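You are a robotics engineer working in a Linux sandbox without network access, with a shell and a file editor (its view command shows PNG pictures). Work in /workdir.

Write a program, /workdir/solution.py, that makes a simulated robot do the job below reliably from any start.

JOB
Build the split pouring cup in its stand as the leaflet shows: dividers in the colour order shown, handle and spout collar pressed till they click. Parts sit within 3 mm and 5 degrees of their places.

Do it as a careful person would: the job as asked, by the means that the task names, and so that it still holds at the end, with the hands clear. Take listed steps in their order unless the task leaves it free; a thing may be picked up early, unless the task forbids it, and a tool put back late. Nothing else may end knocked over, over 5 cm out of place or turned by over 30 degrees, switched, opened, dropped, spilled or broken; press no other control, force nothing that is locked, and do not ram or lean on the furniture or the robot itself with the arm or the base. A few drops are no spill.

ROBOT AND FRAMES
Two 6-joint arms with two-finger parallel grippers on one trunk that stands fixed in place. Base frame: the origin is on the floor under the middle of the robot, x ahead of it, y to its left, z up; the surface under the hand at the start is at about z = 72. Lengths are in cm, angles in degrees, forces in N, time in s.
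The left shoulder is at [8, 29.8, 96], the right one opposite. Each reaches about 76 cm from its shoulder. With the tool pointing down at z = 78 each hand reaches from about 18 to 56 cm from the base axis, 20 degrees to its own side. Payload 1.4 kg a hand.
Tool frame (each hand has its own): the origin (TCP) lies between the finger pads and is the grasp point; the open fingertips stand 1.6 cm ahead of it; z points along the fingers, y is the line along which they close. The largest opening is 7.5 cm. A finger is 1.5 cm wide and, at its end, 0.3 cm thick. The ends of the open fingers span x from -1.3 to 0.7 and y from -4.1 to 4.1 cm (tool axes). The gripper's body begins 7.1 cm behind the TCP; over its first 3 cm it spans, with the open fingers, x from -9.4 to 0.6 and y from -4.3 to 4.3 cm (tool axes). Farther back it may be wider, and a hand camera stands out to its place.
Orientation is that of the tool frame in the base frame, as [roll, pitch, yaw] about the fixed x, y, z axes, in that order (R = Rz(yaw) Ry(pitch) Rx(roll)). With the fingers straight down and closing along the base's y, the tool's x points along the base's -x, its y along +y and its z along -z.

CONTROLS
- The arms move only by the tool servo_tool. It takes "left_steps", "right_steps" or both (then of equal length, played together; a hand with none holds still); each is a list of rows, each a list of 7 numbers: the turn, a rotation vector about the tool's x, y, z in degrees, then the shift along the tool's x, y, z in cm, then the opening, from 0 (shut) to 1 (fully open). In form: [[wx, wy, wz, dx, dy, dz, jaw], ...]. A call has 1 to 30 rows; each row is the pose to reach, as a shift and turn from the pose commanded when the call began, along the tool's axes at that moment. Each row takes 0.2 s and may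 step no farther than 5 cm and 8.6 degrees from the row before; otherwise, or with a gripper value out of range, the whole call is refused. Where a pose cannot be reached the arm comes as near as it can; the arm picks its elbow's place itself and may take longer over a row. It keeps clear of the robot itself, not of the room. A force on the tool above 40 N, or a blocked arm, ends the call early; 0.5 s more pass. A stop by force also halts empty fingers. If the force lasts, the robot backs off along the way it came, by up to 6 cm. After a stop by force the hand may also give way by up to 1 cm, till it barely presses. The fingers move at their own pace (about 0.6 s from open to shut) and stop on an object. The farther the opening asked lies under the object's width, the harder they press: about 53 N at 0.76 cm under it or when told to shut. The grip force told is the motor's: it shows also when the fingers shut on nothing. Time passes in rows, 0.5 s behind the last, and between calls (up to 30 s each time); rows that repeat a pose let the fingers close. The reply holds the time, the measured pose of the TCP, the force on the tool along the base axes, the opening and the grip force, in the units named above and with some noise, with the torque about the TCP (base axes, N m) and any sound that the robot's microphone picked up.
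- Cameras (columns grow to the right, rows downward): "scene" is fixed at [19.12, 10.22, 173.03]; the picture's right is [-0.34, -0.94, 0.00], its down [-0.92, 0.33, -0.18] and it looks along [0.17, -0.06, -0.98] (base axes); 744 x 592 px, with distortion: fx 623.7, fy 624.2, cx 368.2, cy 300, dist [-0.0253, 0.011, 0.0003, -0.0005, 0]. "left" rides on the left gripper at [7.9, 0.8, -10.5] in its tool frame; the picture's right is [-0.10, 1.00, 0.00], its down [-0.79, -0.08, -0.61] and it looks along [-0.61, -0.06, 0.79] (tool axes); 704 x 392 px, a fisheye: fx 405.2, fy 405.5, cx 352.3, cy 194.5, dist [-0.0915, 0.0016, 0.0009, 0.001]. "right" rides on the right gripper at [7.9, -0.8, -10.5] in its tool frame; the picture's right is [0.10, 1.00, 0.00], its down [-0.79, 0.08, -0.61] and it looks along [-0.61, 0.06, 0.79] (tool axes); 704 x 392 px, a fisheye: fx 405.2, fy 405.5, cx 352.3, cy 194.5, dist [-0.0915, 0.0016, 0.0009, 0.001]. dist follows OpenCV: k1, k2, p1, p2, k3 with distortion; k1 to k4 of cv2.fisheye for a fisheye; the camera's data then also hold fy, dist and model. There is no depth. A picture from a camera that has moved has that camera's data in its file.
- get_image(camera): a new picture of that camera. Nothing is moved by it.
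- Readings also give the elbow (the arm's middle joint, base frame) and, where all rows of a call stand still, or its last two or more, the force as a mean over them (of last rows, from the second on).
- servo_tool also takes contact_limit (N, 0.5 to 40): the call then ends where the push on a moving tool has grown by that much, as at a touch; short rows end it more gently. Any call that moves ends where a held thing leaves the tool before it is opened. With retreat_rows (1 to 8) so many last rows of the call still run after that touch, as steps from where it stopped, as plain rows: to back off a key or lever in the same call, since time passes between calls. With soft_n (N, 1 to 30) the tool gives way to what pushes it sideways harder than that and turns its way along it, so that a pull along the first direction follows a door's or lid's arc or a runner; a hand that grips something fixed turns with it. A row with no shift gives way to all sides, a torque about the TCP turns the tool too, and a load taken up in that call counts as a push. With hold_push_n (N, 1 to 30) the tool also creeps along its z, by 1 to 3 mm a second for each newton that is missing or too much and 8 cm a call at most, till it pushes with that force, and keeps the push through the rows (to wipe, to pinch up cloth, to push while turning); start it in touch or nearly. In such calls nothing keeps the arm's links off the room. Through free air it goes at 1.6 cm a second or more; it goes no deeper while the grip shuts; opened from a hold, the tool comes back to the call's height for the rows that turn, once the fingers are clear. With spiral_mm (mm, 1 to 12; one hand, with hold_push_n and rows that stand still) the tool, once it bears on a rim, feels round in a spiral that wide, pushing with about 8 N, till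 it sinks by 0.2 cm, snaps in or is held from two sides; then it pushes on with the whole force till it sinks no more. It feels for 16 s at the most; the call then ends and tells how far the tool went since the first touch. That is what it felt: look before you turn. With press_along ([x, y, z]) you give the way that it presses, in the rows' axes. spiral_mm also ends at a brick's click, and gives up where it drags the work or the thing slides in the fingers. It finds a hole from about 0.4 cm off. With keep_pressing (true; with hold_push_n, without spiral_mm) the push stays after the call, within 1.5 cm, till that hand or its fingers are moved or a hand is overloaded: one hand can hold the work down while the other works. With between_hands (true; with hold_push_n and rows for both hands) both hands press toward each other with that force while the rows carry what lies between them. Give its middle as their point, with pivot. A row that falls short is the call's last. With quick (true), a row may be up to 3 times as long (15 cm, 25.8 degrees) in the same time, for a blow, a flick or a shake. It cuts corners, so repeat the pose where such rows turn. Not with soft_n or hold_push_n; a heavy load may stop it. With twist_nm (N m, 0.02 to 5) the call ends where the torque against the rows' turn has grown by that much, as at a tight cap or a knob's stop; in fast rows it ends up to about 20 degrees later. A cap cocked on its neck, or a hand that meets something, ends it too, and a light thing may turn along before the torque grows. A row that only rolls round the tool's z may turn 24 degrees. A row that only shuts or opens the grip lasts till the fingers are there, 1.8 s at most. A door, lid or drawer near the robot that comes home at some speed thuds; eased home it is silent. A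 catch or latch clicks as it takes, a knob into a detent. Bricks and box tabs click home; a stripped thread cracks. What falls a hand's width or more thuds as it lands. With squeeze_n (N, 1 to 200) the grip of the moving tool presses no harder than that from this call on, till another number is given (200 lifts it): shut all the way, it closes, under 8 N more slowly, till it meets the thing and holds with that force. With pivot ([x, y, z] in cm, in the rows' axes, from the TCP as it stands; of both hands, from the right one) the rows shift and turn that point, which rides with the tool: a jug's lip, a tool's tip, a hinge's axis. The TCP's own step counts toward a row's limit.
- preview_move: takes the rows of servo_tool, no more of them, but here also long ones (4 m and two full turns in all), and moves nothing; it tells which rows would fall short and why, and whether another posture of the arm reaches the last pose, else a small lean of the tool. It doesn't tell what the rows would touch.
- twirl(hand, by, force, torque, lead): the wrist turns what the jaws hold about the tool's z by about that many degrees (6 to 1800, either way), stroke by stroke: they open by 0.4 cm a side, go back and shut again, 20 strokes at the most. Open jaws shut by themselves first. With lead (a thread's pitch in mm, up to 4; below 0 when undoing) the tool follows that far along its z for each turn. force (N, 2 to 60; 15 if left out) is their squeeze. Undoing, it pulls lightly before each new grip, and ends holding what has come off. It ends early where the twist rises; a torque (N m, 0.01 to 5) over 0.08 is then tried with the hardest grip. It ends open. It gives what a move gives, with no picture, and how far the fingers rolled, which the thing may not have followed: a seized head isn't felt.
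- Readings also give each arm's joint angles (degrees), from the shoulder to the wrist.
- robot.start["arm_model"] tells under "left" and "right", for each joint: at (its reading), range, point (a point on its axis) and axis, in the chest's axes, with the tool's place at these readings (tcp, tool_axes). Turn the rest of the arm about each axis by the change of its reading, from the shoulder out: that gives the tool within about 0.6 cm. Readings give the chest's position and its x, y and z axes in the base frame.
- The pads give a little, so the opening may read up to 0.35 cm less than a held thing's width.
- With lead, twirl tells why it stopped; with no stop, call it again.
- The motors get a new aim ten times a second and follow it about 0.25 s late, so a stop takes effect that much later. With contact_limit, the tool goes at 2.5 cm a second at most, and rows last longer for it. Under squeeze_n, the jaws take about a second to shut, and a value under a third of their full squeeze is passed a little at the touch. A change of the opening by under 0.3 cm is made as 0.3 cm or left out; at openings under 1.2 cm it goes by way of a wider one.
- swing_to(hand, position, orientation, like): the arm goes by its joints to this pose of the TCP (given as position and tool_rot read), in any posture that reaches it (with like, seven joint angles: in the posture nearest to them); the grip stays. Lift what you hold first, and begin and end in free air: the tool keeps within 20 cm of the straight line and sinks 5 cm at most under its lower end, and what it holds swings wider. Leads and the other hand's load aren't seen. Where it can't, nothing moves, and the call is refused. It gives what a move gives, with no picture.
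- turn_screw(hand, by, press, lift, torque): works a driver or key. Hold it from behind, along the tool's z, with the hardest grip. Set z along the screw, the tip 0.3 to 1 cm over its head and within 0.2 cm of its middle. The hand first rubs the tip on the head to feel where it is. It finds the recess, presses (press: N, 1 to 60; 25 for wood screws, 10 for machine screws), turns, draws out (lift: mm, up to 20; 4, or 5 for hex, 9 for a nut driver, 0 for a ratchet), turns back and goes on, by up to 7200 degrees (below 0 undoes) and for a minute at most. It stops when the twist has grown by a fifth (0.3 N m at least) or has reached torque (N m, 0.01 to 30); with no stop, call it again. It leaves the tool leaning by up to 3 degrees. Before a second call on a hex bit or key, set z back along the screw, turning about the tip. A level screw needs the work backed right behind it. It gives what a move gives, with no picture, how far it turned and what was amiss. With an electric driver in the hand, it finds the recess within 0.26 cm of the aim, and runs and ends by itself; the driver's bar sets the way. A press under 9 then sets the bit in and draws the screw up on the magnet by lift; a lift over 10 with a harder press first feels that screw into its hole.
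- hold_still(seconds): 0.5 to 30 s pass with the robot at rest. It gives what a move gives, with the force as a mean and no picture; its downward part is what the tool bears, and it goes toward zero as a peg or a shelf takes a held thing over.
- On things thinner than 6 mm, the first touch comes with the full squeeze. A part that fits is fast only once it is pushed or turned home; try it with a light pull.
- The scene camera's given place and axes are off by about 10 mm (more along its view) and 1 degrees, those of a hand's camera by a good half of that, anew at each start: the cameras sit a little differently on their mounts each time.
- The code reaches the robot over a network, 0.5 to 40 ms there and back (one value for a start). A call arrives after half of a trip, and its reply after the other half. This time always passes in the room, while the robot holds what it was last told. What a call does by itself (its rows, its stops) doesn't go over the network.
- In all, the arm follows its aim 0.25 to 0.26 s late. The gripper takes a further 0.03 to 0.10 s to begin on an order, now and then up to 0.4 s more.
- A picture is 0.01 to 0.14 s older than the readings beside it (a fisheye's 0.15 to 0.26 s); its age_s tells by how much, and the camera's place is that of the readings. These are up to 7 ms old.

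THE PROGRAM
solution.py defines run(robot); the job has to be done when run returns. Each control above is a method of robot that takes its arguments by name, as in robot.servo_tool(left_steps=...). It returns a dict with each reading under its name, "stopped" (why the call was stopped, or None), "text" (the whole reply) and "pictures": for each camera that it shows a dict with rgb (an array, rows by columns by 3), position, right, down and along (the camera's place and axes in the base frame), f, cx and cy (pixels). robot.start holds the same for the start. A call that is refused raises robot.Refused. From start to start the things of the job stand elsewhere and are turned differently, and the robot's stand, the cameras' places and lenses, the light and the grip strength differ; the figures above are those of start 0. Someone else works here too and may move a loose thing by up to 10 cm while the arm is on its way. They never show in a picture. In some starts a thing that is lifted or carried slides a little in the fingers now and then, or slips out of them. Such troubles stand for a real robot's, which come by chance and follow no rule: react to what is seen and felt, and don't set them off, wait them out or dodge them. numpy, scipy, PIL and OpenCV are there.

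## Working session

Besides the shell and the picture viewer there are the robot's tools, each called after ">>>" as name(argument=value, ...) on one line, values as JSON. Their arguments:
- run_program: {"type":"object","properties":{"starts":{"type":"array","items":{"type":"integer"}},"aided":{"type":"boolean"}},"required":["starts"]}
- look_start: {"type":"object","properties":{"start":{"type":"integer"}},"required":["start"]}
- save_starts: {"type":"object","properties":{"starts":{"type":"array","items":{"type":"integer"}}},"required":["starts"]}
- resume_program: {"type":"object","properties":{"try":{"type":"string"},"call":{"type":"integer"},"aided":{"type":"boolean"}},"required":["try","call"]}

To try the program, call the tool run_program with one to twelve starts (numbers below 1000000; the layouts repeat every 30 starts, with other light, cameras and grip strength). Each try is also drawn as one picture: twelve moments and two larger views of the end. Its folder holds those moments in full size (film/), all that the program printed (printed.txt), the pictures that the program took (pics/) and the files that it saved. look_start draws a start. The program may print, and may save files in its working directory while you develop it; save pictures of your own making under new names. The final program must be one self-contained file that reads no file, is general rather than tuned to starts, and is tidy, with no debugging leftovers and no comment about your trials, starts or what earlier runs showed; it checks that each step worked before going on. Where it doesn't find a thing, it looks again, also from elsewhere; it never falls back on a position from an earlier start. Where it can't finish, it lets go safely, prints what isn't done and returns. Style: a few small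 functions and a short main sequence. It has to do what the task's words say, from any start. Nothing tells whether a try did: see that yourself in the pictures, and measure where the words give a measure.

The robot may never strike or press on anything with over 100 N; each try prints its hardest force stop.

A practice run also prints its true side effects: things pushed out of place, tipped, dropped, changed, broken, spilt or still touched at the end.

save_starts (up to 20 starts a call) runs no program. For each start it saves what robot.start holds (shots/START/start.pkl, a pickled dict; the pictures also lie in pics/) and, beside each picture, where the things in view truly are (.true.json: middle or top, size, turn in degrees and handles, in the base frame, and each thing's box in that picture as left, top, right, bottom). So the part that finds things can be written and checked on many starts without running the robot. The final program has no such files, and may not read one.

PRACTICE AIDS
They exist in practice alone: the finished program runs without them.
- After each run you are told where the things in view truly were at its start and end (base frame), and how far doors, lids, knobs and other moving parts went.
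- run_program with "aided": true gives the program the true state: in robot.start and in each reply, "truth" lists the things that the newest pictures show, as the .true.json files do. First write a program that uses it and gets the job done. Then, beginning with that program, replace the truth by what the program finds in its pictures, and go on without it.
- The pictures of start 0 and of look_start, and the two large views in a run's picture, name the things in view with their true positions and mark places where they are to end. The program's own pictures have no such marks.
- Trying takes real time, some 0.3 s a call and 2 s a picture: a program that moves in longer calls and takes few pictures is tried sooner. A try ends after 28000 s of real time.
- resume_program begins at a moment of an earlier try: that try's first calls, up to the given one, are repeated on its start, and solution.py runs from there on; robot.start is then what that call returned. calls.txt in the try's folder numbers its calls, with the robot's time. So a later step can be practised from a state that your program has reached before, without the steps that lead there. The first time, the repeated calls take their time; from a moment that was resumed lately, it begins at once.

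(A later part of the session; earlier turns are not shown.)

```bash
cd /workdir; cat src/c_vision.py
```

```text
# ---------------------------------------------------------------- vision

class Picture:
    """A fisheye picture of a hand camera."""

    def __init__(self, data):
        self.rgb = np.float32(data['rgb'])
        self.size = np.array(self.rgb.shape[1::-1])
        self.focal = np.array([data['f'], data['fy']], np.float32)
        self.centre = np.array([data['cx'], data['cy']], np.float32)
        self.lens = np.float32(data['dist'])
        axes = Rotation.from_matrix(np.c_[data['right'], data['down'], data['along']])
        self.pose = frame(data['position'], axes.as_matrix())
        self.light = cv2.GaussianBlur((self.rgb / 128) ** 2.2, (0, 0), 0.5)
        logs = np.log(cv2.GaussianBlur(self.rgb, (0, 0), 0.9) + 8)
        chroma = logs[..., ::2] - logs[..., 1:2]
        grey = norm(chroma, axis=2) < np.percentile(norm(chroma, axis=2), 60)
        self.chroma = chroma - np.median(chroma[grey], axis=0)
        self.blockers, self.maps = [], {}

    def project(self, points):
        r = np.hypot(points[..., 0], points[..., 1]) + 1e-9
        angle = np.arctan2(r, points[..., 2])
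        bent = angle * (1 + angle ** 2 * np.polyval(self.lens[::-1], angle ** 2))
        return points[..., :2] * (bent / r)[..., None] * self.focal + self.centre

    def likeness(self, tint):
        """How well each pixel matches a colour, from 0 to 1."""
        if tint is None:
            return np.ones(self.rgb.shape[:2], np.float32)
        if tint not in self.maps:
            off = self.chroma - np.float32(tint)
            along = off @ np.float32(unit(np.array(tint)))
            across = ((off ** 2).sum(2) - along ** 2) / (0.08 + 0.2 * norm(tint)) ** 2
            along /= 0.6 * norm(tint) + 0.03
            self.maps[tint] = np.exp(-0.5 * (across ** 2 + along ** 4)).astype(np.float32)
        return self.maps[tint]

    def edge_maps(self, tint):
        """For twelve directions, at half size: how near an edge of a thing of that colour is."""
        if ('edges', tint) not in self.maps:
            soft = cv2.GaussianBlur(self.rgb, (0, 0), 1.2)
            gx, gy = cv2.Sobel(soft, -1, 1, 0) / 8, cv2.Sobel(soft, -1, 0, 1) / 8
            xx, xy, yy = (cv2.GaussianBlur(p.mean(2), (0, 0), 1) for p in (gx * gx, gx * gy, gy * gy))
            strength = 1 - np.exp(-(np.hypot(xx - yy, 2 * xy) ** 0.5 - 0.5).clip(0) / 2)
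            strength *= cv2.dilate(self.likeness(tint), np.ones((5, 5)))
            strength, angle = strength[::2, ::2], 0.5 * np.arctan2(2 * xy, xx - yy)[::2, ::2]
            maps = np.array([
                cv2.GaussianBlur(cv2.dilate(strength * np.cos(angle - a) ** 16, np.ones((3, 3))), (0, 0), 1.3)
                for a in np.float32(np.arange(12) * np.pi / 12)])
            self.maps['edges', tint] = np.pad(maps - maps.mean(0), ((0, 0), (1, 1), (1, 1)))
        return self.maps['edges', tint]

    def visible(self, shape, T, blockers=()):
        """Indices of the shape's edge points in plain view; T maps it into the camera's frame."""
        points = apply(T, shape.points)
        pixels = self.project(points)
        seen = np.flatnonzero((points[:, 2] > 1) & ((pixels > 3) & (pixels < self.size - 4)).all(1))
        for other, place in [*self.blockers, *blockers]:
            back = inv(place)
            seen = seen[~other.hides(apply(back, points[seen]), back[:3, 3], 0.08)]
        return seen[~shape.hides(shape.points[seen], inv(T)[:3, 3])]

    def outline(self, shape, T, seen):
        """Pixels and normals of these edge points."""
        pixels = self.project(apply(T, shape.points[seen]))
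        along = unit(self.project(apply(T, shape.points[seen] + 0.01 * shape.ways[seen])) - pixels)
        return pixels, along[:, ::-1] * [-1, 1]

    def edges(self, pixels, normals, reach, likeness):
        """Offsets and strengths of the clearest edges met along each normal."""
        steps = np.arange(-reach - 2, reach + 2.1, 0.5)
        sideways = np.arange(-4, 5, 2)[:, None] * normals[:, None, None, ::-1] * [1, -1]
        grid = pixels[:, None, None] + steps[:, None, None] * normals[:, None, None] + sideways
        grid = np.float32(grid).reshape(len(pixels), -1, 2)
        light, match = (
            cv2.remap(image, grid, None, cv2.INTER_CUBIC, borderMode=cv2.BORDER_REPLICATE)
            .reshape(len(pixels), len(steps), 5, -1).mean(2) for image in (self.light, likeness))
        slope = norm(light[:, 2:] - light[:, :-2], axis=2)
        a, b, c = slope[:, 2:-4], slope[:, 3:-3], slope[:, 4:-2]
        contrast = 34 * b / (light[:, 4:-4].max(2).clip(0) + 0.01) ** 0.55
        strength = (1 - np.exp(-(contrast - 0.7).clip(0) / 2.5)) * (b >= a) * (b > c)
        strength *= np.maximum(match[:, :-8, 0], match[:, 8:, 0]).clip(0, 1)
        offsets = steps[4:-4] + 0.25 * (a - c) / np.minimum(a - 2 * b + c, -1e-6)
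        best = np.argsort(-strength, axis=1)[:, :2 + int(reach) // 2]
        return np.take_along_axis(offsets, best, 1), np.take_along_axis(strength, best, 1)


def linearise(picture, shape, T, blockers, reach):
    """Edge offsets round the shape's outline, and how a twist of the shape changes them."""
    seen = picture.visible(shape, T, blockers)
    if len(seen) < 4:
        return np.zeros((1, 6)), np.zeros((1, 2 + int(reach) // 2)), np.zeros((1, 2 + int(reach) // 2))
    pixels, normals = picture.outline(shape, T, seen)
    shifted = [picture.project(apply(T @ moved(d), shape.points[seen])) for d in 0.01 * np.eye(6)]
    slopes = np.stack([((s - pixels) * normals).sum(1) / 0.01 for s in shifted], 1)
    return (slopes, *picture.edges(pixels, normals, reach, picture.likeness(shape.tint)))


def align(slopes, offsets, strengths, starts, mean, cov, widths):
    """Lets each starting twist settle on the edges; gives the best one, its information and score."""
    prior, x = inv(cov), starts
    outer = (slopes[:, :, None] * slopes[:, None, :]).reshape(len(slopes), -1)
    for width in widths:
        pull = strengths * np.exp(-0.5 * ((offsets - (x @ slopes.T)[..., None]) / width) ** 2)
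        share = pull / (pull.sum(2, keepdims=True) + 0.3) / (2 * width) ** 2
        info = (share.sum(2) @ outer).reshape(-1, 6, 6)
        x = np.linalg.solve(info + prior, ((share * offsets).sum(2) @ slopes + prior @ mean)[..., None])[..., 0]
    support = pull.max(2).sum(1)
    best = np.argmax(support - (((x - mean) @ prior) * (x - mean)).sum(1))
    return x[best], info[best] + prior, support[best]


class Sighting:
    """A fitted pose, its covariance, and how many edge points, and which share of them, bear it out."""

    def __init__(self, T, cov, support=0.0, score=0.0):
        self.T, self.cov, self.support, self.score = T, cov, support, score


def fit(shape, views, guess, cov, start=None):
    """Fits a shape to pictures. A view is (picture, map from the guess's frame to the camera, blockers)."""
    T, random = guess if start is None else start, np.random.default_rng(0)
    for reach, tries, widths in ((9, 40, (2.5, 2, 2, 1.5, 1.5, 1.2, 1, 1)), (4, 12, (1.5, 1.2, 1, 1, 0.8, 0.8)),
                                 (2, 1, (0.8, 0.7, 0.7, 0.7))):
        parts = [linearise(picture, shape, to_camera @ T, blockers, reach) for picture, to_camera, blockers in views]
        slopes, offsets, strengths = (np.vstack(p) for p in zip(*parts))
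        near = inv(inv(cov) + slopes.T @ slopes / len(slopes) * 20 / reach ** 2)
        starts = random.multivariate_normal(np.zeros(6), near, tries) * (np.arange(tries) > 0)[:, None]
        x, info, support = align(slopes, offsets, strengths, starts, twist_of(inv(T) @ guess), cov, widths)
        T = T @ moved(x)
    return Sighting(T, inv(info), support, support / max(len(slopes), 20))


def rank(shape, view, T, moves):
    """A rough score for each of many small moves of the shape from the pose T."""
    picture, to_camera, blockers = view
    seen = picture.visible(shape, to_camera @ T, blockers)
    if len(seen) < 10:
        return np.zeros(len(moves))
    some = seen[::1 + len(seen) // 120]
    normals = picture.outline(shape, to_camera @ T, some)[1]
    channel = np.round(np.arctan2(normals[:, 1], normals[:, 0]) * 12 / np.pi).astype(int) % 12
    points = apply(np.float32(to_camera @ T @ moves), shape.points[some])
    maps = picture.edge_maps(shape.tint)
    cells = (picture.project(points) / 2 + 1.5).astype(int).clip(0, np.array(maps.shape[:0:-1]) - 1)
    return maps[channel, cells[..., 1], cells[..., 0]].mean(1) * len(seen) ** 0.5


def scatter(cov, count, seed=0):
    twists = np.random.default_rng(seed).multivariate_normal(np.zeros(6), cov, count)
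    return moved(twists * (np.arange(count) > 0)[:, None])


def locate(shape, views, guess, cov, tries=4):
    """Like fit, for a guess that may be off by many pixels."""
    moves, found = scatter(cov * 1.5, 5000), []
    for k in np.argsort(-sum(rank(shape, view, guess, moves) for view in views))[:tries]:
        T = guess @ moves[k]
        for seed, shrink in enumerate((0.2, 0.05)):
            closer = scatter(cov * shrink, 600, seed)
            T = T @ closer[np.argmax(sum(rank(shape, view, T, closer) for view in views))]
        found.append(fit(shape, views, guess, cov, start=T))
    return max(found, key=lambda sighting: sighting.support)


def search(shape, view, near, radius):
    """Looks for a shape standing on the table, turned any way, within a radius of a place."""
    picture, to_camera, _ = view
    cells = np.arange(-(radius // 8), radius // 8 + 1) * 8
    grid = np.array([pose((x, y, 0)) for x in np.arange(-6, 6.1, 1) for y in np.arange(-6, 6.1, 1)
                     if np.hypot(x, y) < 5.7])
    rough = []
    for x, y in itertools.product(near[0] + cells, near[1] + cells):
        middle = apply(to_camera, (x, y, TABLE + 2))
        if norm(middle) < 62 and (abs(picture.project(middle) / picture.size - 0.5) < 0.55).all():
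            for yaw in np.arange(0, 360, 8):
                T = pose((x, y, TABLE), (0, 0, yaw))
                scores = rank(shape, view, T, grid)
                rough.append((scores.max(), T @ grid[scores.argmax()]))
    distinct = []
    for _, T in sorted(rough, key=lambda r: -r[0])[:80]:
        if all(norm(twist_of(inv(T) @ other) / [3, 3, 3, 20, 20, 20]) > 1 for other in distinct):
            distinct.append(T)
    found = [locate(shape, [view], T, spread((0.8, 0.8, 1), (2.5, 2.5, 4)), 1) for T in distinct[:8]]
    return sorted(found, key=lambda sighting: -sighting.support * sighting.score)
```

```bash
cd /workdir; cat src/d_arm.py src/e_bench.py
```

```text
# ---------------------------------------------------------------- arms
# Joints: heading, shoulder, elbow, wrist pitch, wrist yaw, roll (degrees).

UPPER_ARM, FOREARM, ELBOW_BEND, WRIST_LINK = 26.4, 25.22, 13.76, 7.39
WRIST = np.array([-4.4, 0, -16.62])
LINKS = np.array([(0, 0, 0), (2, 0, 0), (0, 0, UPPER_ARM), (0, 0, FOREARM), (0, 0, WRIST_LINK), (0, 0, 0)])
AXES = np.array([(0, 0, 1), (0, 1, 0), (0, 1, 0), (0, 1, 0), (-1, 0, 0), (0, 0, -1)])
LOWEST, HIGHEST = np.array([-110, -40, 30, -70, -65, -115]), np.array([110, 105, 150, 76, 65, 115])
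FRICTION = np.array([0.2, 0.75, 0.45, 0.5, 0.28, 0.3])  # degrees by which a joint trails its command
STIFFNESS = np.radians([8000, 8000, 8000, 1000, 1000, 1000])  # N cm per degree
DOWN = turned(1, 180)
REST = np.array([0, -10, 95, 65, 0, 0])
OPENING = 7.5
MOUNTS = {'left': pose((7.95, 0.78, -10.48), (-28.45, -31.38, 91.78)),
          'right': pose((7.95, -0.78, -10.48), (-30.6, -27.7, 81.05))}


class Trouble(Exception):
    """A step did not work out."""


def chain(base, joints):
    """The pose of each link, and last of the tool."""
    links = [pose(base)]
    for offset, axis, angle in zip(LINKS, AXES, np.moveaxis(joints + [0, 0, -ELBOW_BEND, ELBOW_BEND, 0, 0], -1, 0)):
        links.append(links[-1] @ pose(offset, np.multiply.outer(angle, axis)))
    return links[1:] + [links[-1] @ pose(-WRIST)]


def inverse(base, T):
    """Joint angles for tool poses. Out of reach, the elbow angle falls below its limit."""
    wrist = T[..., :3, 3] + T[..., :3, :3] @ WRIST - base
    heading = np.arctan2(wrist[..., 1], wrist[..., 0])
    c, s, M = np.cos(heading)[..., None], np.sin(heading)[..., None], T[..., :3, :3] * [-1, 1, -1]
    out, side = c * M[..., 0, :] + s * M[..., 1, :], c * M[..., 1, :] - s * M[..., 0, :]
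    pitch = np.arctan2(out[..., 2], M[..., 2, 2]) + np.pi
    r = np.hypot(wrist[..., 0], wrist[..., 1]) - LINKS[1, 0] - WRIST_LINK * np.sin(pitch)
    z = wrist[..., 2] - WRIST_LINK * np.cos(pitch)
    cosine = (r ** 2 + z ** 2 - UPPER_ARM ** 2 - FOREARM ** 2) / (2 * UPPER_ARM * FOREARM)
    bend = np.arccos(cosine.clip(-1, 1)) - (cosine - 1).clip(0)
    shoulder = np.arctan2(r, z) - np.arctan2(FOREARM * np.sin(bend), UPPER_ARM + FOREARM * np.cos(bend))
    elbow = bend + np.radians(ELBOW_BEND)
    return np.degrees(np.stack([heading, shoulder, elbow, pitch - shoulder - elbow,
                                -np.arcsin(side[..., 2].clip(-1, 1)), np.arctan2(side[..., 0], side[..., 1])], -1))


def slack(joints):
    """Degrees left to the nearest joint limit."""
    return np.minimum(joints - LOWEST, HIGHEST - joints).min(-1)


class Arm:
    """One arm, driven by joint angles that allow for its friction and for the errors of its readings."""

    def __init__(self, robot, side):
        self.robot, self.side = robot, side
        self.base = np.array([6, 30 if side == 'left' else -30, 96])
        self.offsets, self.sag, self.friction = np.zeros(6), np.zeros(6), FRICTION.copy()
        self.jaw, self.held, self.grip = OPENING, None, None
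        self.note(robot.start)
        self.command = self.reading
        self.picture, self.mount = Picture(robot.start['pictures'][side]), MOUNTS[side]
        self.find_mount([self.picture])

    def note(self, reply):
        self.text, self.width = reply['text'], reply[self.side + '_width']
        axes = Rotation.from_euler('xyz', reply[self.side + '_tool_rot'], degrees=True).as_matrix()
        self.reading = inverse(self.base, frame(reply[self.side + '_position'], axes))

    def find_mount(self, pictures):
        """Finds how the camera sits, from the open fingers in its pictures."""
        guess = inv(MOUNTS[self.side])
        views = [(picture, np.eye(4), [(PALM, guess)]) for picture in pictures]
        self.mount = inv(locate(fingers(OPENING), views, guess, carried(spread(0.5, 0.4), inv(guess))).T)

    @property
    def joints(self):
        return self.reading + self.offsets

    @property
    def tool(self):
        return chain(self.base, self.joints)[-1]

    def solve(self, T):
        return inverse(self.base, T)

    def hand(self, T, width=None):
        """The shapes that ride with the tool, and their poses."""
        parts = [(HAND, T), (fingers(round(self.width if width is None else width, 1)), T)]
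        return parts + [(SHAPES[self.held], T @ inv(self.grip))] if self.held else parts

    def bulk(self, joints=None, width=None):
        links = chain(self.base, self.joints if joints is None else joints)
        return self.hand(links[-1], width) + [(FOREARM_SHAPE, links[2]), (WRIST_SHAPE, links[3])]

    def send(self, commands, **options):
        """Plays rows of joint commands. Gives the reason of a stop, if there was one."""
        ends = np.array([self.command, *commands])
        tools = chain(self.base, ends)[-1]
        counts = 1 + norm(twist_of(inv(tools[:-1]) @ tools[1:]) / [4.5, 4.5, 4.5, 8, 8, 8], axis=1).astype(int)
        commands = np.vstack([np.linspace(a, b, n + 1)[1:] for a, b, n in zip(ends, ends[1:], counts)])
        for rows in np.split(commands, range(30, len(commands), 30)):
            steps = twist_of(inv(chain(self.base, self.command)[-1]) @ chain(self.base, rows)[-1])
            steps = [[*step[3:], *step[:3], self.jaw / OPENING] for step in steps.tolist()]
            reply = self.robot.servo_tool(**{self.side + '_steps': steps}, **options)
            self.note(reply)
            stopped = reply['stopped'] or ('out of reach' if 'out of reach' in self.text else None)
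            self.command = self.reading if stopped else rows[-1]
            if stopped:
                return stopped

    def bearing(self, joints, force, point):
        """How far the commands must lie beyond the joint angles for a force at a point."""
        links = np.array(chain(self.base, joints)[:6])
        axes = (links[:, :3, :3] @ AXES[..., None])[..., 0]
        return np.cross(axes, point - links[:, :3, 3]) @ force / STIFFNESS

    def follow(self, path, free=True, extra=0.0, **options):
        """Goes through joint angles. In free air it learns how far the joints trail."""
        way = ((path[-1] - self.joints) / 0.08).round().clip(-1, 1)
        commands = path - self.offsets + self.sag + way * self.friction + extra
        stopped = self.send([*commands, commands[-1]], **options)
        if stopped and free:
            raise Trouble(f'the {self.side} arm was stopped: {stopped}')
        if free:
            short = (path[-1] - self.joints).clip(-1, 1) * abs(way)
            self.sag += 0.35 * short
            self.friction = (self.friction + 0.12 * short * way).clip(0.5 * FRICTION, 2 * FRICTION)
        return stopped

    def shares(self, a, b, pace):
        """Eased steps from one set of joint angles to another, of about so many cm a row at the most."""
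        tools = chain(self.base, a + np.linspace(0, 1, 9)[:, None] * (b - a))[-1]
        steps = twist_of(inv(tools[:-1]) @ tools[1:])
        count = int(11 * max(norm(steps[:, :3], axis=1).max(), norm(steps[:, 3:], axis=1).max() / 1.8) / pace) + 1
        even = np.arange(1, count + 1) / count
        return even - 0.35 * np.sin(2 * np.pi * even) / (2 * np.pi)

    def swing(self, joints):
        self.follow(self.joints + self.shares(self.joints, joints, 3.0)[:, None] * (joints - self.joints))

    def line(self, T, pace=1.5, **options):
        path = self.solve(between(self.tool, T, self.shares(self.joints, self.solve(T), pace)))
        if slack(path).min() < -8:
            raise Trouble(f'the {self.side} arm cannot reach')
        return self.follow(path, **options)

    def settle(self, T, tolerance=0.1, point=(0, 0, 0)):
        """Corrects until a point that rides with the tool is where the pose T puts it."""
        for _ in range(10):
            if norm((apply(self.tool, point) - apply(T, point)) * [1, 1, 0.5]) < tolerance:
                break
            self.line(T)

    def set_jaw(self, width, **options):
        self.jaw = width
        self.send([self.command] * 3, **options)

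    def look(self):
        self.picture = Picture(self.robot.get_image(camera=self.side)['pictures'][self.side])
        self.picture.blockers = [(fingers(round(self.width, 1)), inv(self.mount)), (PALM, inv(self.mount))]
        return self.picture
# ---------------------------------------------------------------- the bench

class Bench:
    """Where the things are, and how the two arms move among them and look at them."""

    def __init__(self, robot):
        self.arms = [Arm(robot, 'left'), Arm(robot, 'right')]
        self.random = np.random.default_rng(0)
        self.seats = {}  # name: (the thing it sits in or None, its pose there)
        self.tracks = {}  # name: its sightings since it last moved, as (arm, joint readings, pose seen from the tool)
        self.history = []  # all tracks

    def other(self, arm):
        return self.arms[arm is self.arms[0]]

    def place(self, name):
        parent, T = self.seats[name]
        return self.place(parent) @ T if parent else T

    def put(self, name, T, parent=None):
        self.seats[name] = parent, T
        self.tracks[name] = []
        if name in LEVELS and not parent:
            self.history.append((name, self.tracks[name]))

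    def things(self, *without):
        return [(SHAPES[name], self.place(name)) for name in self.seats if name not in without]

    def obstacles(self, arm, *without):
        return self.things(*without) + FURNITURE + self.other(arm).bulk()

    def view(self, arm, picture, *without, tool=None):
        to_camera = inv((arm.tool if tool is None else tool) @ arm.mount)
        blockers = self.things(*without) + self.other(arm).bulk()
        if tool is not None:
            blockers += arm.hand(tool)[2:]
        return picture, to_camera, [(shape, to_camera @ T) for shape, T in blockers]

    def doubt(self, arm):
        """Covariance of the true tool pose."""
        count = sum(seer is arm for _, track in self.history for seer, _, _ in track)
        return spread(0.35, 0.8 + 3 / (1 + count))

    def sight(self, arm, picture, name, shift=0.3, angle=1.0):
        """Fits a thing near where it should be, and remembers what was seen."""
        guess, shape = self.place(name), SHAPES[name]
        cov = carried(self.doubt(arm), inv(guess) @ arm.tool) + spread(shift, (0.3, 0.3, angle))
        found = locate(shape, [self.view(arm, picture, name)], guess, cov)
        if found.score < 0.28 or found.support < 15:
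            return None
        self.record(arm, name, found.T)
        return found

    def record(self, arm, name, T):
        seen = inv(arm.tool) @ T
        self.tracks[name].append((arm, arm.reading, seen))
        self.calibrate()
        self.shift(name, upright(arm.tool @ seen, SHAPES[name].centre))

    def shift(self, name, T):
        parent = self.seats[name][0]
        self.seats[name] = parent, inv(self.place(parent)) @ T if parent else T

    def calibrate(self):
        """Finds the errors of the joint readings: each thing stands level, and in one place from every side."""
        tracks = [(name, track) for name, track in self.history if track]
        arms, readings, seen = zip(*(sighting for _, track in tracks for sighting in track))
        sides, readings, seen = np.array([self.arms.index(arm) for arm in arms]), np.array(readings), np.array(seen)
        bases = np.array([arm.base for arm in arms])
        groups = np.repeat(np.arange(len(tracks)), [len(track) for _, track in tracks])
        levels, firsts = np.array([LEVELS[name] for name, _ in tracks])[groups], np.searchsorted(groups, groups)
        mean = (groups[:, None] == groups) / np.bincount(groups)[groups, None]

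        def errors(offsets):
            places = chain(bases, readings + offsets.reshape(2, 6)[sides])[-1] @ seen
            flat = np.c_[places[:, :2, 3] / 0.25, yaw_of(inv(places[firsts]) @ places) / 0.6]
            return np.r_[offsets / np.tile([0.5, 0.7, 0.7, 2.5, 2.5, 2.5], 2), (flat - mean @ flat).ravel(),
                         (places[:, 2, 3] - levels) / 0.3, np.degrees(places[:, 2, :2]).ravel() / 0.6]

        best = least_squares(errors, np.r_[self.arms[0].offsets, self.arms[1].offsets], loss='soft_l1', ftol=1e-3).x
        self.arms[0].offsets, self.arms[1].offsets = best[:6], best[6:]

    def make_room(self, arm, joints):
        """Sends the other arm to rest if it is near any of these sets of joint angles."""
        other = self.other(arm)
        if not other.held and clearance(arm.bulk(joints), other.bulk()).min() < 3 and abs(other.joints - REST).max() > 5:
            self.travel(other, REST)

    def travel(self, arm, goal):
        """Takes the shortest of some ways to these joint angles that keeps clear of everything."""
        if goal is not REST:
            self.make_room(arm, goal[None])
        ends, obstacles = np.array([arm.joints, goal]), self.obstacles(arm)
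        tools, room = chain(arm.base, ends)[-1], clearance(arm.bulk(ends), obstacles)
        routes = [ends]
        for size in np.linspace(3, 24, 90):
            shifts = self.random.normal((0, 0, 0.6), (0.25, 0.25, 0.3), (2, 3)) * size
            vias = arm.solve(pose(shifts) @ tools @ raised(-self.random.uniform(0, size / 3, 2)))
            vias = [vias, vias[:1], vias[1:], [vias[0], (vias.mean(0) + REST) / 2, vias[1]]][self.random.integers(4)]
            routes.append(np.vstack([ends[0], np.clip(vias, LOWEST + 3, HIGHEST - 3), ends[1]]))
        for route in sorted(routes, key=lambda r: norm(np.diff(r, axis=0) * [1, 1, 1, 0.5, 0.5, 0.3], axis=1).sum()):
            path = np.vstack([np.linspace(a, b, 2 + int(abs(b - a).max() / 2.5)) for a, b in zip(route, route[1:])])
            gone = norm(chain(arm.base, path)[-1][:, None, :3, 3] - tools[:, :3, 3], axis=2)
            if (clearance(arm.bulk(path), obstacles) >= (room - 0.15 * abs(room) + 0.15 * gone).min(1).clip(None, 3)).all():
                for joints in route[1:]:
                    arm.swing(joints)
                return
        if abs(self.other(arm).joints - REST).max() < 5 or self.other(arm).held:
            raise Trouble(f'no clear way for the {arm.side} arm')
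        self.travel(self.other(arm), REST)
        self.travel(arm, goal)

    def viewpoint(self, arm, subjects, without=(), reach=(17, 30), apart=None, busy=()):
        """Joint angles from which the camera has a good view of the subjects, each a (shape, pose)."""
        centre = np.mean([apply(T, shape.centre) for shape, T in subjects], 0)
        az, tilt, far, roll, up, side = self.random.uniform(
            (0, 15, reach[0], 0, -20, -25), (360, 100, reach[1], 360, 3, 25), (30000, 6)).T
        cameras = (pose(centre) @ turned(2, az) @ turned(1, 180 - tilt) @ raised(-far)
                   @ turned(2, roll) @ turned(0, up) @ turned(1, side))
        tools = cameras @ inv(arm.mount)
        joints, ways = arm.solve(tools), unit(cameras[:, :3, 3] - centre)
        merit = -0.8 * np.log(far) - abs(joints - arm.joints).max(1) / 500
        if apart is not None:
            merit += 1.2 * norm(np.cross(ways, unit(apart - centre)), axis=1).clip(0, 0.8)
        usable = np.flatnonzero(slack(joints) > 4)[:700]
        usable = usable[clearance(arm.bulk(joints[usable]), self.obstacles(arm) + list(busy)) > 3.2]
        if not len(usable):
            raise Trouble(f'the {arm.side} camera finds no place to look from')
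        usable = usable[np.argsort(-merit[usable] - self.random.normal(0, 0.2, len(usable)))[:90]]
        for k in usable:
            picture, to_camera, blockers = self.view(arm, arm.picture, *without, tool=tools[k])
            blockers = [b for b in blockers if all(b[0] is not shape for shape, _ in subjects)]
            placed = [(shape, to_camera @ T) for shape, T in subjects]
            merit[k] += 2.5 * np.mean([np.log(3 + len(picture.visible(*p, blockers + [q for q in placed if q is not p])))
                                     for p in placed])
        return joints[usable[np.argmax(merit[usable])]]

    def inspect(self, arm, name, shift=0.3, angle=1.0):
        self.travel(arm, self.viewpoint(arm, [(SHAPES[name], self.place(name))]))
        return self.sight(arm, arm.look(), name, shift, angle)

    def check_hold(self, arm):
        """Finds how the part sits in the fingers."""
        cov = carried(spread((0.3, 0.1, 0.3), (2, 3, 2)), arm.grip)
        found = locate(SHAPES[arm.held], [(arm.look(), inv(arm.mount), ())], inv(arm.grip), cov)
        if found.score < 0.4:
            raise Trouble(f'the {arm.held} is not in the hand')
        arm.grip = inv(found.T)

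    def compare(self, arm, target, guess, cov):
        """From a picture of the other hand, the twist of the held part from its guessed pose on the target."""
        eye, shape = self.other(arm), SHAPES[arm.held]
        picture = eye.look()
        found = self.sight(eye, picture, target)
        if found:
            blockers = [b for b in self.view(eye, picture)[2] if b[0] is not shape]
            part = locate(shape, [(picture, inv(eye.mount) @ self.tracks[target][-1][2], blockers)], guess, cov)
            if part.score > 0.3:
                return twist_of(inv(guess) @ part.T), part.cov + carried(found.cov, inv(part.T)) + spread(0.03, 0.2)

    def observe(self, arm, target, busy, count):
        """Watches from so many sides how the held part stands to the target, and corrects both poses."""
        eye, part, place = self.other(arm), arm.tool @ inv(arm.grip), self.place(target)
        guess, cov = inv(place) @ part, carried(spread(0.4, 0.8), arm.grip) if count else spread(0.1, 0.4)
        subjects, found, apart = [(SHAPES[arm.held], part), (SHAPES[target], place)], [(np.zeros(6), cov)], None
        for attempt in range(5):
            if count or attempt:
                self.travel(eye, self.viewpoint(eye, subjects, apart=apart, busy=busy))
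            apart = (eye.tool @ eye.mount)[:3, 3]
            found += filter(None, [self.compare(arm, target, guess, 2 * cov)])
            if len(found) > max(count, 1):
                break
        else:
            raise Trouble(f'the {arm.held} is not to be seen over the {target}')
        relative = guess @ moved(np.linalg.solve(sum(inv(c) for _, c in found), sum(inv(c) @ x for x, c in found)))
        place = pose(arm.tool[:3, 3] - (place @ relative @ arm.grip)[:3, 3]) @ place
        self.shift(target, place)
        arm.grip = inv(place @ relative) @ arm.tool
```

```bash
cd /workdir; cat src/f_plan.py src/g_handle.py; cat dev/sim.py dev/env.py dev/logs.py
```

```text
# ---------------------------------------------------------------- grasps

class Grasp:
    """A grasp on a top edge: the tool's pose on the part, and its pose before the closing fingers swing the part in line."""

    def __init__(self, point, yaw, lean, depth, thickness, opening, swing=0, cost=0):
        T = turned(2, yaw) @ turned(1, 180 - lean)
        tips = apply(T, [(0.67, 0, 1.6), (-0.29, 0, 1.6)])
        T[:3, 3] = (0, 0, -depth - tips[:, 2].min()) - tips.mean(0) * (0.5, 0.5, 0)
        self.T, self.take = pose(point) @ T, pose(point, (0, 0, swing)) @ T
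        self.thickness, self.opening = thickness, min(opening + abs(swing) / 20, OPENING)
        self.cost = cost + abs(lean - 10) / 8 + abs(swing) / 3


def grasps(points, yaw, depth, thickness, opening, swings=(0,), cost=0, leans=range(-36, 77, 4)):
    return [Grasp(point, yaw + flip, lean, depth, thickness, opening, swing, cost)
            for point, flip, lean, swing in itertools.product(points, (0, 180), leans, swings)]


STEEP = range(40, 77, 5)
GRASPS = {
    'body': grasps([(x, 0, 8.5) for x in (-5.87, 5.87)], 90, 2.3, 0.25, 1.7)
    + grasps([(x, y, 8.5) for x in (-5.87, 5.87) for y in (-0.8, 0.8)], 90, 1.3, 0.25, 1.6, (0, -15, 15), 2, STEEP)
    + grasps([(x, 0, 8.5) for x in (-3, 0, 3)], 0, 1.8, 5.4, OPENING, cost=1)
    + grasps([(x, 0, 8.5) for x in (-3.5, 3.5)], 0, 1.3, 5.4, OPENING, (-15, 15), 2, STEEP),
    'collar': grasps([(x, 0.4, 2.3) for x in (-6.13, 6.13)], 90, 1.1, 0.23, 1.4)
    + grasps([(x, -2.82, 2.3) for x in (-3, 0, 3)], 0, 1.1, 0.23, 1.2, cost=1),
    'handle': grasps([(0, -1.9, 3.5)], 90, 1.3, 1.6, 2.8),
    **dict.fromkeys(TINTS, grasps([(0, 0, 9.9)], 90, 1.8, 0.3, 1.4)),
}
LIFTS = {'body': 4.5, 'collar': 4.5, 'handle': 4.5, **dict.fromkeys(TINTS, 4.5)}
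BACK_OFF = 4.0


def approach(places, grips, lift):
    """Tool poses at the grasp, backed off from it, and with the part lifted."""
    tools = places @ grips
    return np.stack([tools, tools @ raised(-BACK_OFF), raised(lift) @ tools], -3)


def room(bench, arm, name, place, grips, opening, lift):
    """For each grip, by how much the arm has room to take or leave the part at this place."""
    links = chain(arm.base, arm.solve(approach(place, grips, lift)).reshape(-1, 6))
    obstacles = bench.things(name) + FURNITURE + [(SHAPES[name], place)]
    parts = [(HAND, links[-1]), (FOREARM_SHAPE, links[2]), (WRIST_SHAPE, links[3])]
    spare = np.minimum(clearance([(fingers(opening), links[-1])], obstacles, 1.0) - 0.1, clearance(parts, obstacles, 2.0) - 0.6)
    return spare.reshape(-1, 3).min(1)


def stages(bench, name):
    """Free places on the table between the things first found on it, turned every way."""
    cells = pose([(x, y, LEVELS[name]) for x in np.arange(30, 80, 2.5) for y in np.arange(-20, 45, 2.5)])
    places = (cells[:, None] @ turned(2, np.arange(0, 360, 15))).reshape(-1, 4, 4)
    corners = apply(inv(bench.place('stand')) @ places, SHAPES[name].corners)[..., :2]
    places = places[((corners > bench.ground[0] - 2.5) & (corners < bench.ground[1] + 1)).all((1, 2))]
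    return places[clearance([(SHAPES[name], places)], bench.things(name), 3.0) > 2]


def plan(bench, name, goal, lift, direct=False):
    """The arm and the grasp to take the part with, and where to set it down on the way if it needs another grasp."""
    places = np.array([bench.place(name), goal, *([] if direct else stages(bench, name))])
    lifts = np.r_[LIFTS[name], lift, np.full(len(places) - 2, LIFTS[name])]
    choice = GRASPS[name]
    grips = [np.array([g.take for g in choice])] + [np.array([g.T for g in choice])] * len(places)
    openings = np.array([g.opening for g in choice])
    ease = np.array([[slack(arm.solve(approach(*stop))).min(1) for arm in bench.arms] for stop in zip(places, grips, lifts)])
    costs = np.where(ease > 2, (14 - ease).clip(0) / 2 + [g.cost / 2 + 5 for g in choice], np.inf)
    flat, checked = costs.reshape(len(places), -1), set()
    while True:
        togo = [np.where(np.arange(len(places)) == 1, 0, np.inf)]  # with at most 0, 1, 2, 3 more grasps
        for _ in range(3):
            togo.append(np.minimum(togo[-1], (flat + (flat + togo[-1][:, None])[1:].min(0)).min(1)))
        if togo[-1][0] == np.inf:
            raise Trouble(f'no grasp brings the {name} to its place')
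        route = [(0, None)]
        while route[-1][0] != 1:
            total = (flat[route[-1][0]] + flat + togo[-1 - len(route)][:, None])[1:]
            stop, option = np.unravel_index(total.argmin(), total.shape)
            route.append((stop + 1, option))
        unchecked = {stop for stop, _ in route} - checked
        if not unchecked:
            stop, option = route[1]
            return bench.arms[option // len(choice)], choice[option % len(choice)], places[stop] if stop > 1 else None
        checked |= unchecked
        for stop, side, opening in itertools.product(unchecked, (0, 1), set(openings)):
            some = np.flatnonzero((costs[stop, side] < np.inf) & (openings == opening))
            if len(some):
                spare = room(bench, bench.arms[side], name, places[stop], grips[stop][some], opening, lifts[stop])
                costs[stop, side, some] += np.where(spare > 0, 6 * (0.4 - spare).clip(0), np.inf)
# ---------------------------------------------------------------- handling

def pick(bench, arm, name, grasp):
    arm.set_jaw(grasp.opening)
    bench.make_room(arm, arm.solve(approach(bench.place(name), grasp.take, LIFTS[name])))
    bench.travel(arm, arm.solve(bench.place(name) @ grasp.take @ raised(-BACK_OFF)))
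    if not bench.sight(arm, arm.look(), name, 0.4, 2):
        raise Trouble(f'the {name} is not where it was')
    T = bench.place(name) @ grasp.take
    arm.settle(T @ raised(-BACK_OFF), 0.15)
    arm.line(T)
    arm.settle(T, 0.2)
    arm.set_jaw(0, squeeze_n=20 if grasp.thickness > 3 else 200)
    arm.held, arm.grip = name, grasp.T
    del bench.seats[name]
    arm.line(raised(LIFTS[name]) @ arm.tool, free=False)
    bench.check_hold(arm)


def release(bench, arm, opening, parent=None):
    place = upright(arm.tool @ inv(arm.grip), SHAPES[arm.held].centre)
    arm.line(arm.tool, free=False)
    arm.set_jaw(opening)
    bench.put(arm.held, inv(bench.place(parent)) @ place if parent else place, parent)
    arm.held = None
    arm.line(arm.tool @ raised(-BACK_OFF), free=False)
exec(open('/workdir/dev/env.py').read())
OFF={'body':('split cup body',[0,.65,-4.35]),'collar':('spout collar',[0,-1.6,-1.4]),'stand':('cup stand',[0,0,-1.9]),'holder':('divider holder',[0,0,-4.1])}
def from_truth(b,t):
    for n,(k,o) in OFF.items():
        if k in t: b.put(n,truthT(t[k])@pose(o))
    if 'stand' not in b.seats: b.put('stand',pose((65,9,72.2),(0,0,-90)))
    for c,T in zip(('teal','blue','red','yellow','purple'),SLOTS): b.put(c,T,'holder')
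    b.put('handle',POST,'holder')
    if 'split cup leaflet' in t: b.put('leaflet',truthT(t['split cup leaflet'])@pose((0,-9.6,-13.3)))
    else: b.put('leaflet',b.place('stand')@pose((0,9,0)))
    P=np.vstack([apply(inv(b.place('stand'))@b.place(n),SHAPES[n].corners)[:,:2] for n in LEVELS]); b.ground=P.min(0),P.max(0)
LOG=[]; VERB=[1]; NAMES={id(v):k for k,v in SHAPES.items()}
_locate=locate
def locate(shape,views,guess,cov,tries=4):
    f=_locate(shape,views,guess,cov,tries); n=NAMES.get(id(shape))
    if n:
        for p,tc,bl in views:
            k=len(LOG); LOG.append(dict(name=n,data=p.data,T=tc@f.T,guess=tc@guess,cov=cov,own=[(s.solids,T) for s,T in p.blockers],bl=[(s.solids,T) for s,T in bl],score=f.score,nv=len(views)))
            old=p.blockers; p.blockers=old+list(bl); cv2.imwrite('f%03d_%s.png'%(k,n),overlay(p,[(shape,tc@f.T)],text='%d %.2f'%(f.support,f.score),m=25)); p.blockers=old
        if VERB[0]: print('   f%03d %s %d %.2f'%(k,n,f.support,f.score),twist_of(inv(guess)@f.T))
    return f
_init=Picture.__init__
def _pinit(self,data): _init(self,data); self.data={k:v for k,v in data.items()}
Picture.__init__=_pinit
CALLS=[0]; TRUTH={}
class Spy:
    def __init__(self,r): self.r=r; self.start=r.start
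    def __getattr__(self,n):
        f=getattr(self.r,n)
        if not callable(f) or n=='Refused': return f
        def g(**kw):
            rep=f(**kw); CALLS[0]+=1
            for t in rep.get('truth') or []: TRUTH[t['name']]=t
            txt=rep.get('text','')
            for l in txt.split('\n'):
                if not l.startswith(('t:','left_','right_','chest','truth','left joints','right joints')) and l.strip() and n!='get_image': print('   <%d>'%CALLS[0],l[:200])
            return rep
        return g
def save(b,tag):
    st=dict(seats=b.seats,calls=CALLS[0],ground=getattr(b,'ground',None),hist=[(n,[(b.arms.index(a),r,s) for a,r,s in t]) for n,t in b.history],
        arms=[{k:v for k,v in a.__dict__.items() if k not in('robot','picture')}|{'pic':a.picture.data} for a in b.arms],extra={k:v for k,v in b.__dict__.items() if k not in('arms','seats','history','tracks','random','robot')})
    pickle.dump(st,open('ck_%s.pkl'%tag,'wb')); print('== checkpoint',tag,'call',CALLS[0])
def restore(robot,f):
    st=pickle.load(open(f,'rb')); b=Bench.__new__(Bench); b.arms=[]; CALLS[0]=st['calls']; b.robot=robot
    for d in st['arms']:
        a=Arm.__new__(Arm); a.__dict__.update(d); a.robot=robot; a.picture=Picture(d['pic']); a.picture.blockers=[(fingers(round(a.width,1)),inv(a.mount)),(PALM,inv(a.mount))]; b.arms.append(a)
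    b.__dict__.update(st['extra']); b.random=np.random.default_rng(0); b.seats=st['seats']; b.history=[(n,[(b.arms[a],r,s) for a,r,s in t]) for n,t in st['hist']]; b.tracks={n:[] for n in b.seats}|dict(b.history); return b
def dump(): pickle.dump(LOG,open('log.pkl','wb'))
import sys,glob,pickle,json,time,os
for _f in sorted(glob.glob('/workdir/src/*.py')): exec(compile(open(_f).read(),_f,'exec'))
np.set_printoptions(precision=2,suppress=True,linewidth=170)
def load(s): return pickle.load(open(f'/workdir/shots/{s}/start.pkl','rb'))
def true(s):
    t={}
    for c in ['scene','left','right']:
        for th in json.load(open(f'/workdir/shots/{s}/pics/000_{c}.true.json'))['things']: t[th['name']]=th
    return t
def truthT(th): return pose(th['centre'],[0,0,th['yaw']])
def zoom(p,bx,k,gam=1):
    x0,y0,x1,y1=bx; M=np.array([[k,0,-k*x0],[0,k,-k*y0]],float)
    im=cv2.warpAffine(np.uint8(p.rgb[...,::-1]),M,(int((x1-x0)*k),int((y1-y0)*k)),flags=cv2.INTER_CUBIC)
    return np.ascontiguousarray((255*(im/255.)**gam).astype(np.uint8))
def overlay(p,items,size=(630,480),bx=None,gam=.7,dots=True,text=None,grid=False,m=12):
    if bx is None:
        uv=np.vstack([p.project(apply(T,sh.points)) for sh,T in items]); bx=np.r_[np.clip(uv.min(0)-m,0,p.size-30),np.clip(uv.max(0)+m,30,p.size)]
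    bx=np.array(bx,float); k=min(size[0]/(bx[2]-bx[0]),size[1]/(bx[3]-bx[1])); im=zoom(p,bx,k,gam)
    for j,(sh,T) in enumerate(items):
        i=p.visible(sh,T,items[:j]+items[j+1:])
        if len(i)<1 or not dots: continue
        uv,n=p.outline(sh,T,i); off,w=p.edges(uv,n,2,p.likeness(sh.tint)); g=(w*np.exp(-.5*(off/.8)**2)).max(1)
        for a,nn,ww in zip(uv,n,g):
            a=(a-bx[:2])*k; tt=nn[::-1]*[1,-1]; col=(0,255,0) if ww>.25 else (0,0,255)
            cv2.line(im,tuple(np.round((a-tt*2)*16).astype(int)),tuple(np.round((a+tt*2)*16).astype(int)),col,1,cv2.LINE_AA,4)
    if grid:
        for x in range(int(bx[0]//20+1)*20,int(bx[2]),20): cv2.line(im,(int((x-bx[0])*k),0),(int((x-bx[0])*k),6),(0,255,255),1); cv2.putText(im,str(x),(int((x-bx[0])*k)-12,18),0,.4,(0,255,255),1)
        for y in range(int(bx[1]//20+1)*20,int(bx[3]),20): cv2.line(im,(0,int((y-bx[1])*k)),(6,int((y-bx[1])*k)),(0,255,255),1); cv2.putText(im,str(y),(8,int((y-bx[1])*k)+4),0,.4,(0,255,255),1)
    if text: cv2.putText(im,text,(3,im.shape[0]-5),0,.5,(0,255,255),1)
    return im
def tile(ims,out='/workdir/v/a.png',cols=3):
    h=max(i.shape[0] for i in ims);w=max(i.shape[1] for i in ims)
    ims=[cv2.copyMakeBorder(i,0,h-i.shape[0]+2,0,w-i.shape[1]+2,0) for i in ims]
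    while len(ims)%cols: ims.append(ims[0]*0)
    cv2.imwrite(out,np.vstack([np.hstack(ims[i:i+cols]) for i in range(0,len(ims),cols)]))
def bundle(make,par,free,views,tint=None,reaches=(6,5,4,3,3,2,2),sd=.25,step=.3,verbose=True,pcov=None):
    """views: list of [picture,T] or [picture,T,blockers]; fits the free dimensions and every pose"""
    par=dict(par)
    for R in reaches:
        sh=Shape(make(**par),tint,step); dP=[]
        def attach(sh):
            S=sh.solids; out=[]
            A=np.array([s[a] for s in S for a in range(len(s)) for b in range(a)]);B=np.array([s[b] for s in S for a in range(len(s)) for b in range(a)])
            L=norm(B-A,axis=1)+1e-9; D=(B-A)/L[:,None]; t=((sh.points[:,None]-A)*D).sum(2); d=norm(sh.points[:,None]-A-t[...,None]*D,axis=2)+(t<0)+(t>L)+(1-abs(sh.ways@D.T))
            j=d.argmin(1); return j,(t[np.arange(len(j)),j]/L[j])[:,None]
        j,t=attach(sh)
        for f in free:
            S=make(**{**par,f:par[f]+.01}); A=np.array([s[a] for s in S for a in range(len(s)) for b in range(a)]);B=np.array([s[b] for s in S for a in range(len(s)) for b in range(a)])
            dP.append(A[j]+(B[j]-A[j])*t-sh.points)
        nv=len(views); rows=[];O=[];W=[]
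        for k,v in enumerate(views):
            p,T=v[:2]; bl=v[2] if len(v)>2 else (); i=p.visible(sh,T,bl); uv,n=p.outline(sh,T,i); Jp,off,w=linearise(p,sh,T,bl,R)
            Jm=np.zeros((len(Jp),len(free)+6*nv)); Jm[:,len(free)+6*k:][:,:6]=Jp
            if len(i)>=4:
                for a,d in enumerate(dP): Jm[:,a]=((p.project(apply(T,sh.points[i]+d[i]))-uv)*n).sum(1)/.01
            rows.append(Jm);O.append(off);W.append(w)
        Jm=np.vstack(rows);off=np.vstack(O);w=np.vstack(W); x=np.zeros(Jm.shape[1]); P=np.diag([1/sd**2]*len(free)+[3,3,3,.5,.5,.5]*nv)
        b0=np.zeros(len(x))
        for k,(m,c) in (pcov or {}).items():
            o=len(free)+6*k; P[o:o+6,o:o+6]=inv(c); b0[o:o+6]=inv(c)@twist_of(inv(views[k][1])@m)
        for wd in np.array([.5,.45,.4,.35,.3,.3,.3,.3])*R+.1:
            pull=w*np.exp(-.5*((off-(Jm@x)[:,None])/wd)**2); sh_=pull/(pull.sum(1,keepdims=True)+.3)/wd**2
            H=Jm.T@(Jm*sh_.sum(1)[:,None])+P; x=np.linalg.solve(H,Jm.T@(sh_*off).sum(1)+b0)
        for a,f in enumerate(free): par[f]+=x[a]
        for k,v in enumerate(views): v[1]=v[1]@moved(x[len(free)+6*k:][:6])
    s=np.sqrt(np.diag(inv(H)))
    if verbose: print(' '.join('%s=%.2f(%.2f)'%(f,par[f],s[j]) for j,f in enumerate(free)),'score',pull.max(1).mean().round(3))
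    return par
exec(open('/workdir/dev/env.py').read())
_cache={}
def shp(solids):
    k=np.vstack(solids).round(2).tobytes()
    if k not in _cache: _cache[k]=Shape(solids,step=9)
    return _cache[k]
def views(runs,names,minscore=0):
    out=[]
    for r in runs:
        for f in glob.glob('/workdir/runs/%03d_*/log.pkl'%r):
            for i,l in enumerate(pickle.load(open(f,'rb'))):
                if l['name'] in names and l['score']>minscore:
                    p=Picture(l['data']); p.blockers=[(shp(s),T) for s,T in l['own']+l['bl'] if abs(T[:3,3]).max()<90]; p.l=l; p.tag='%d/%d'%(r,i); out.append(p)
    return out
```

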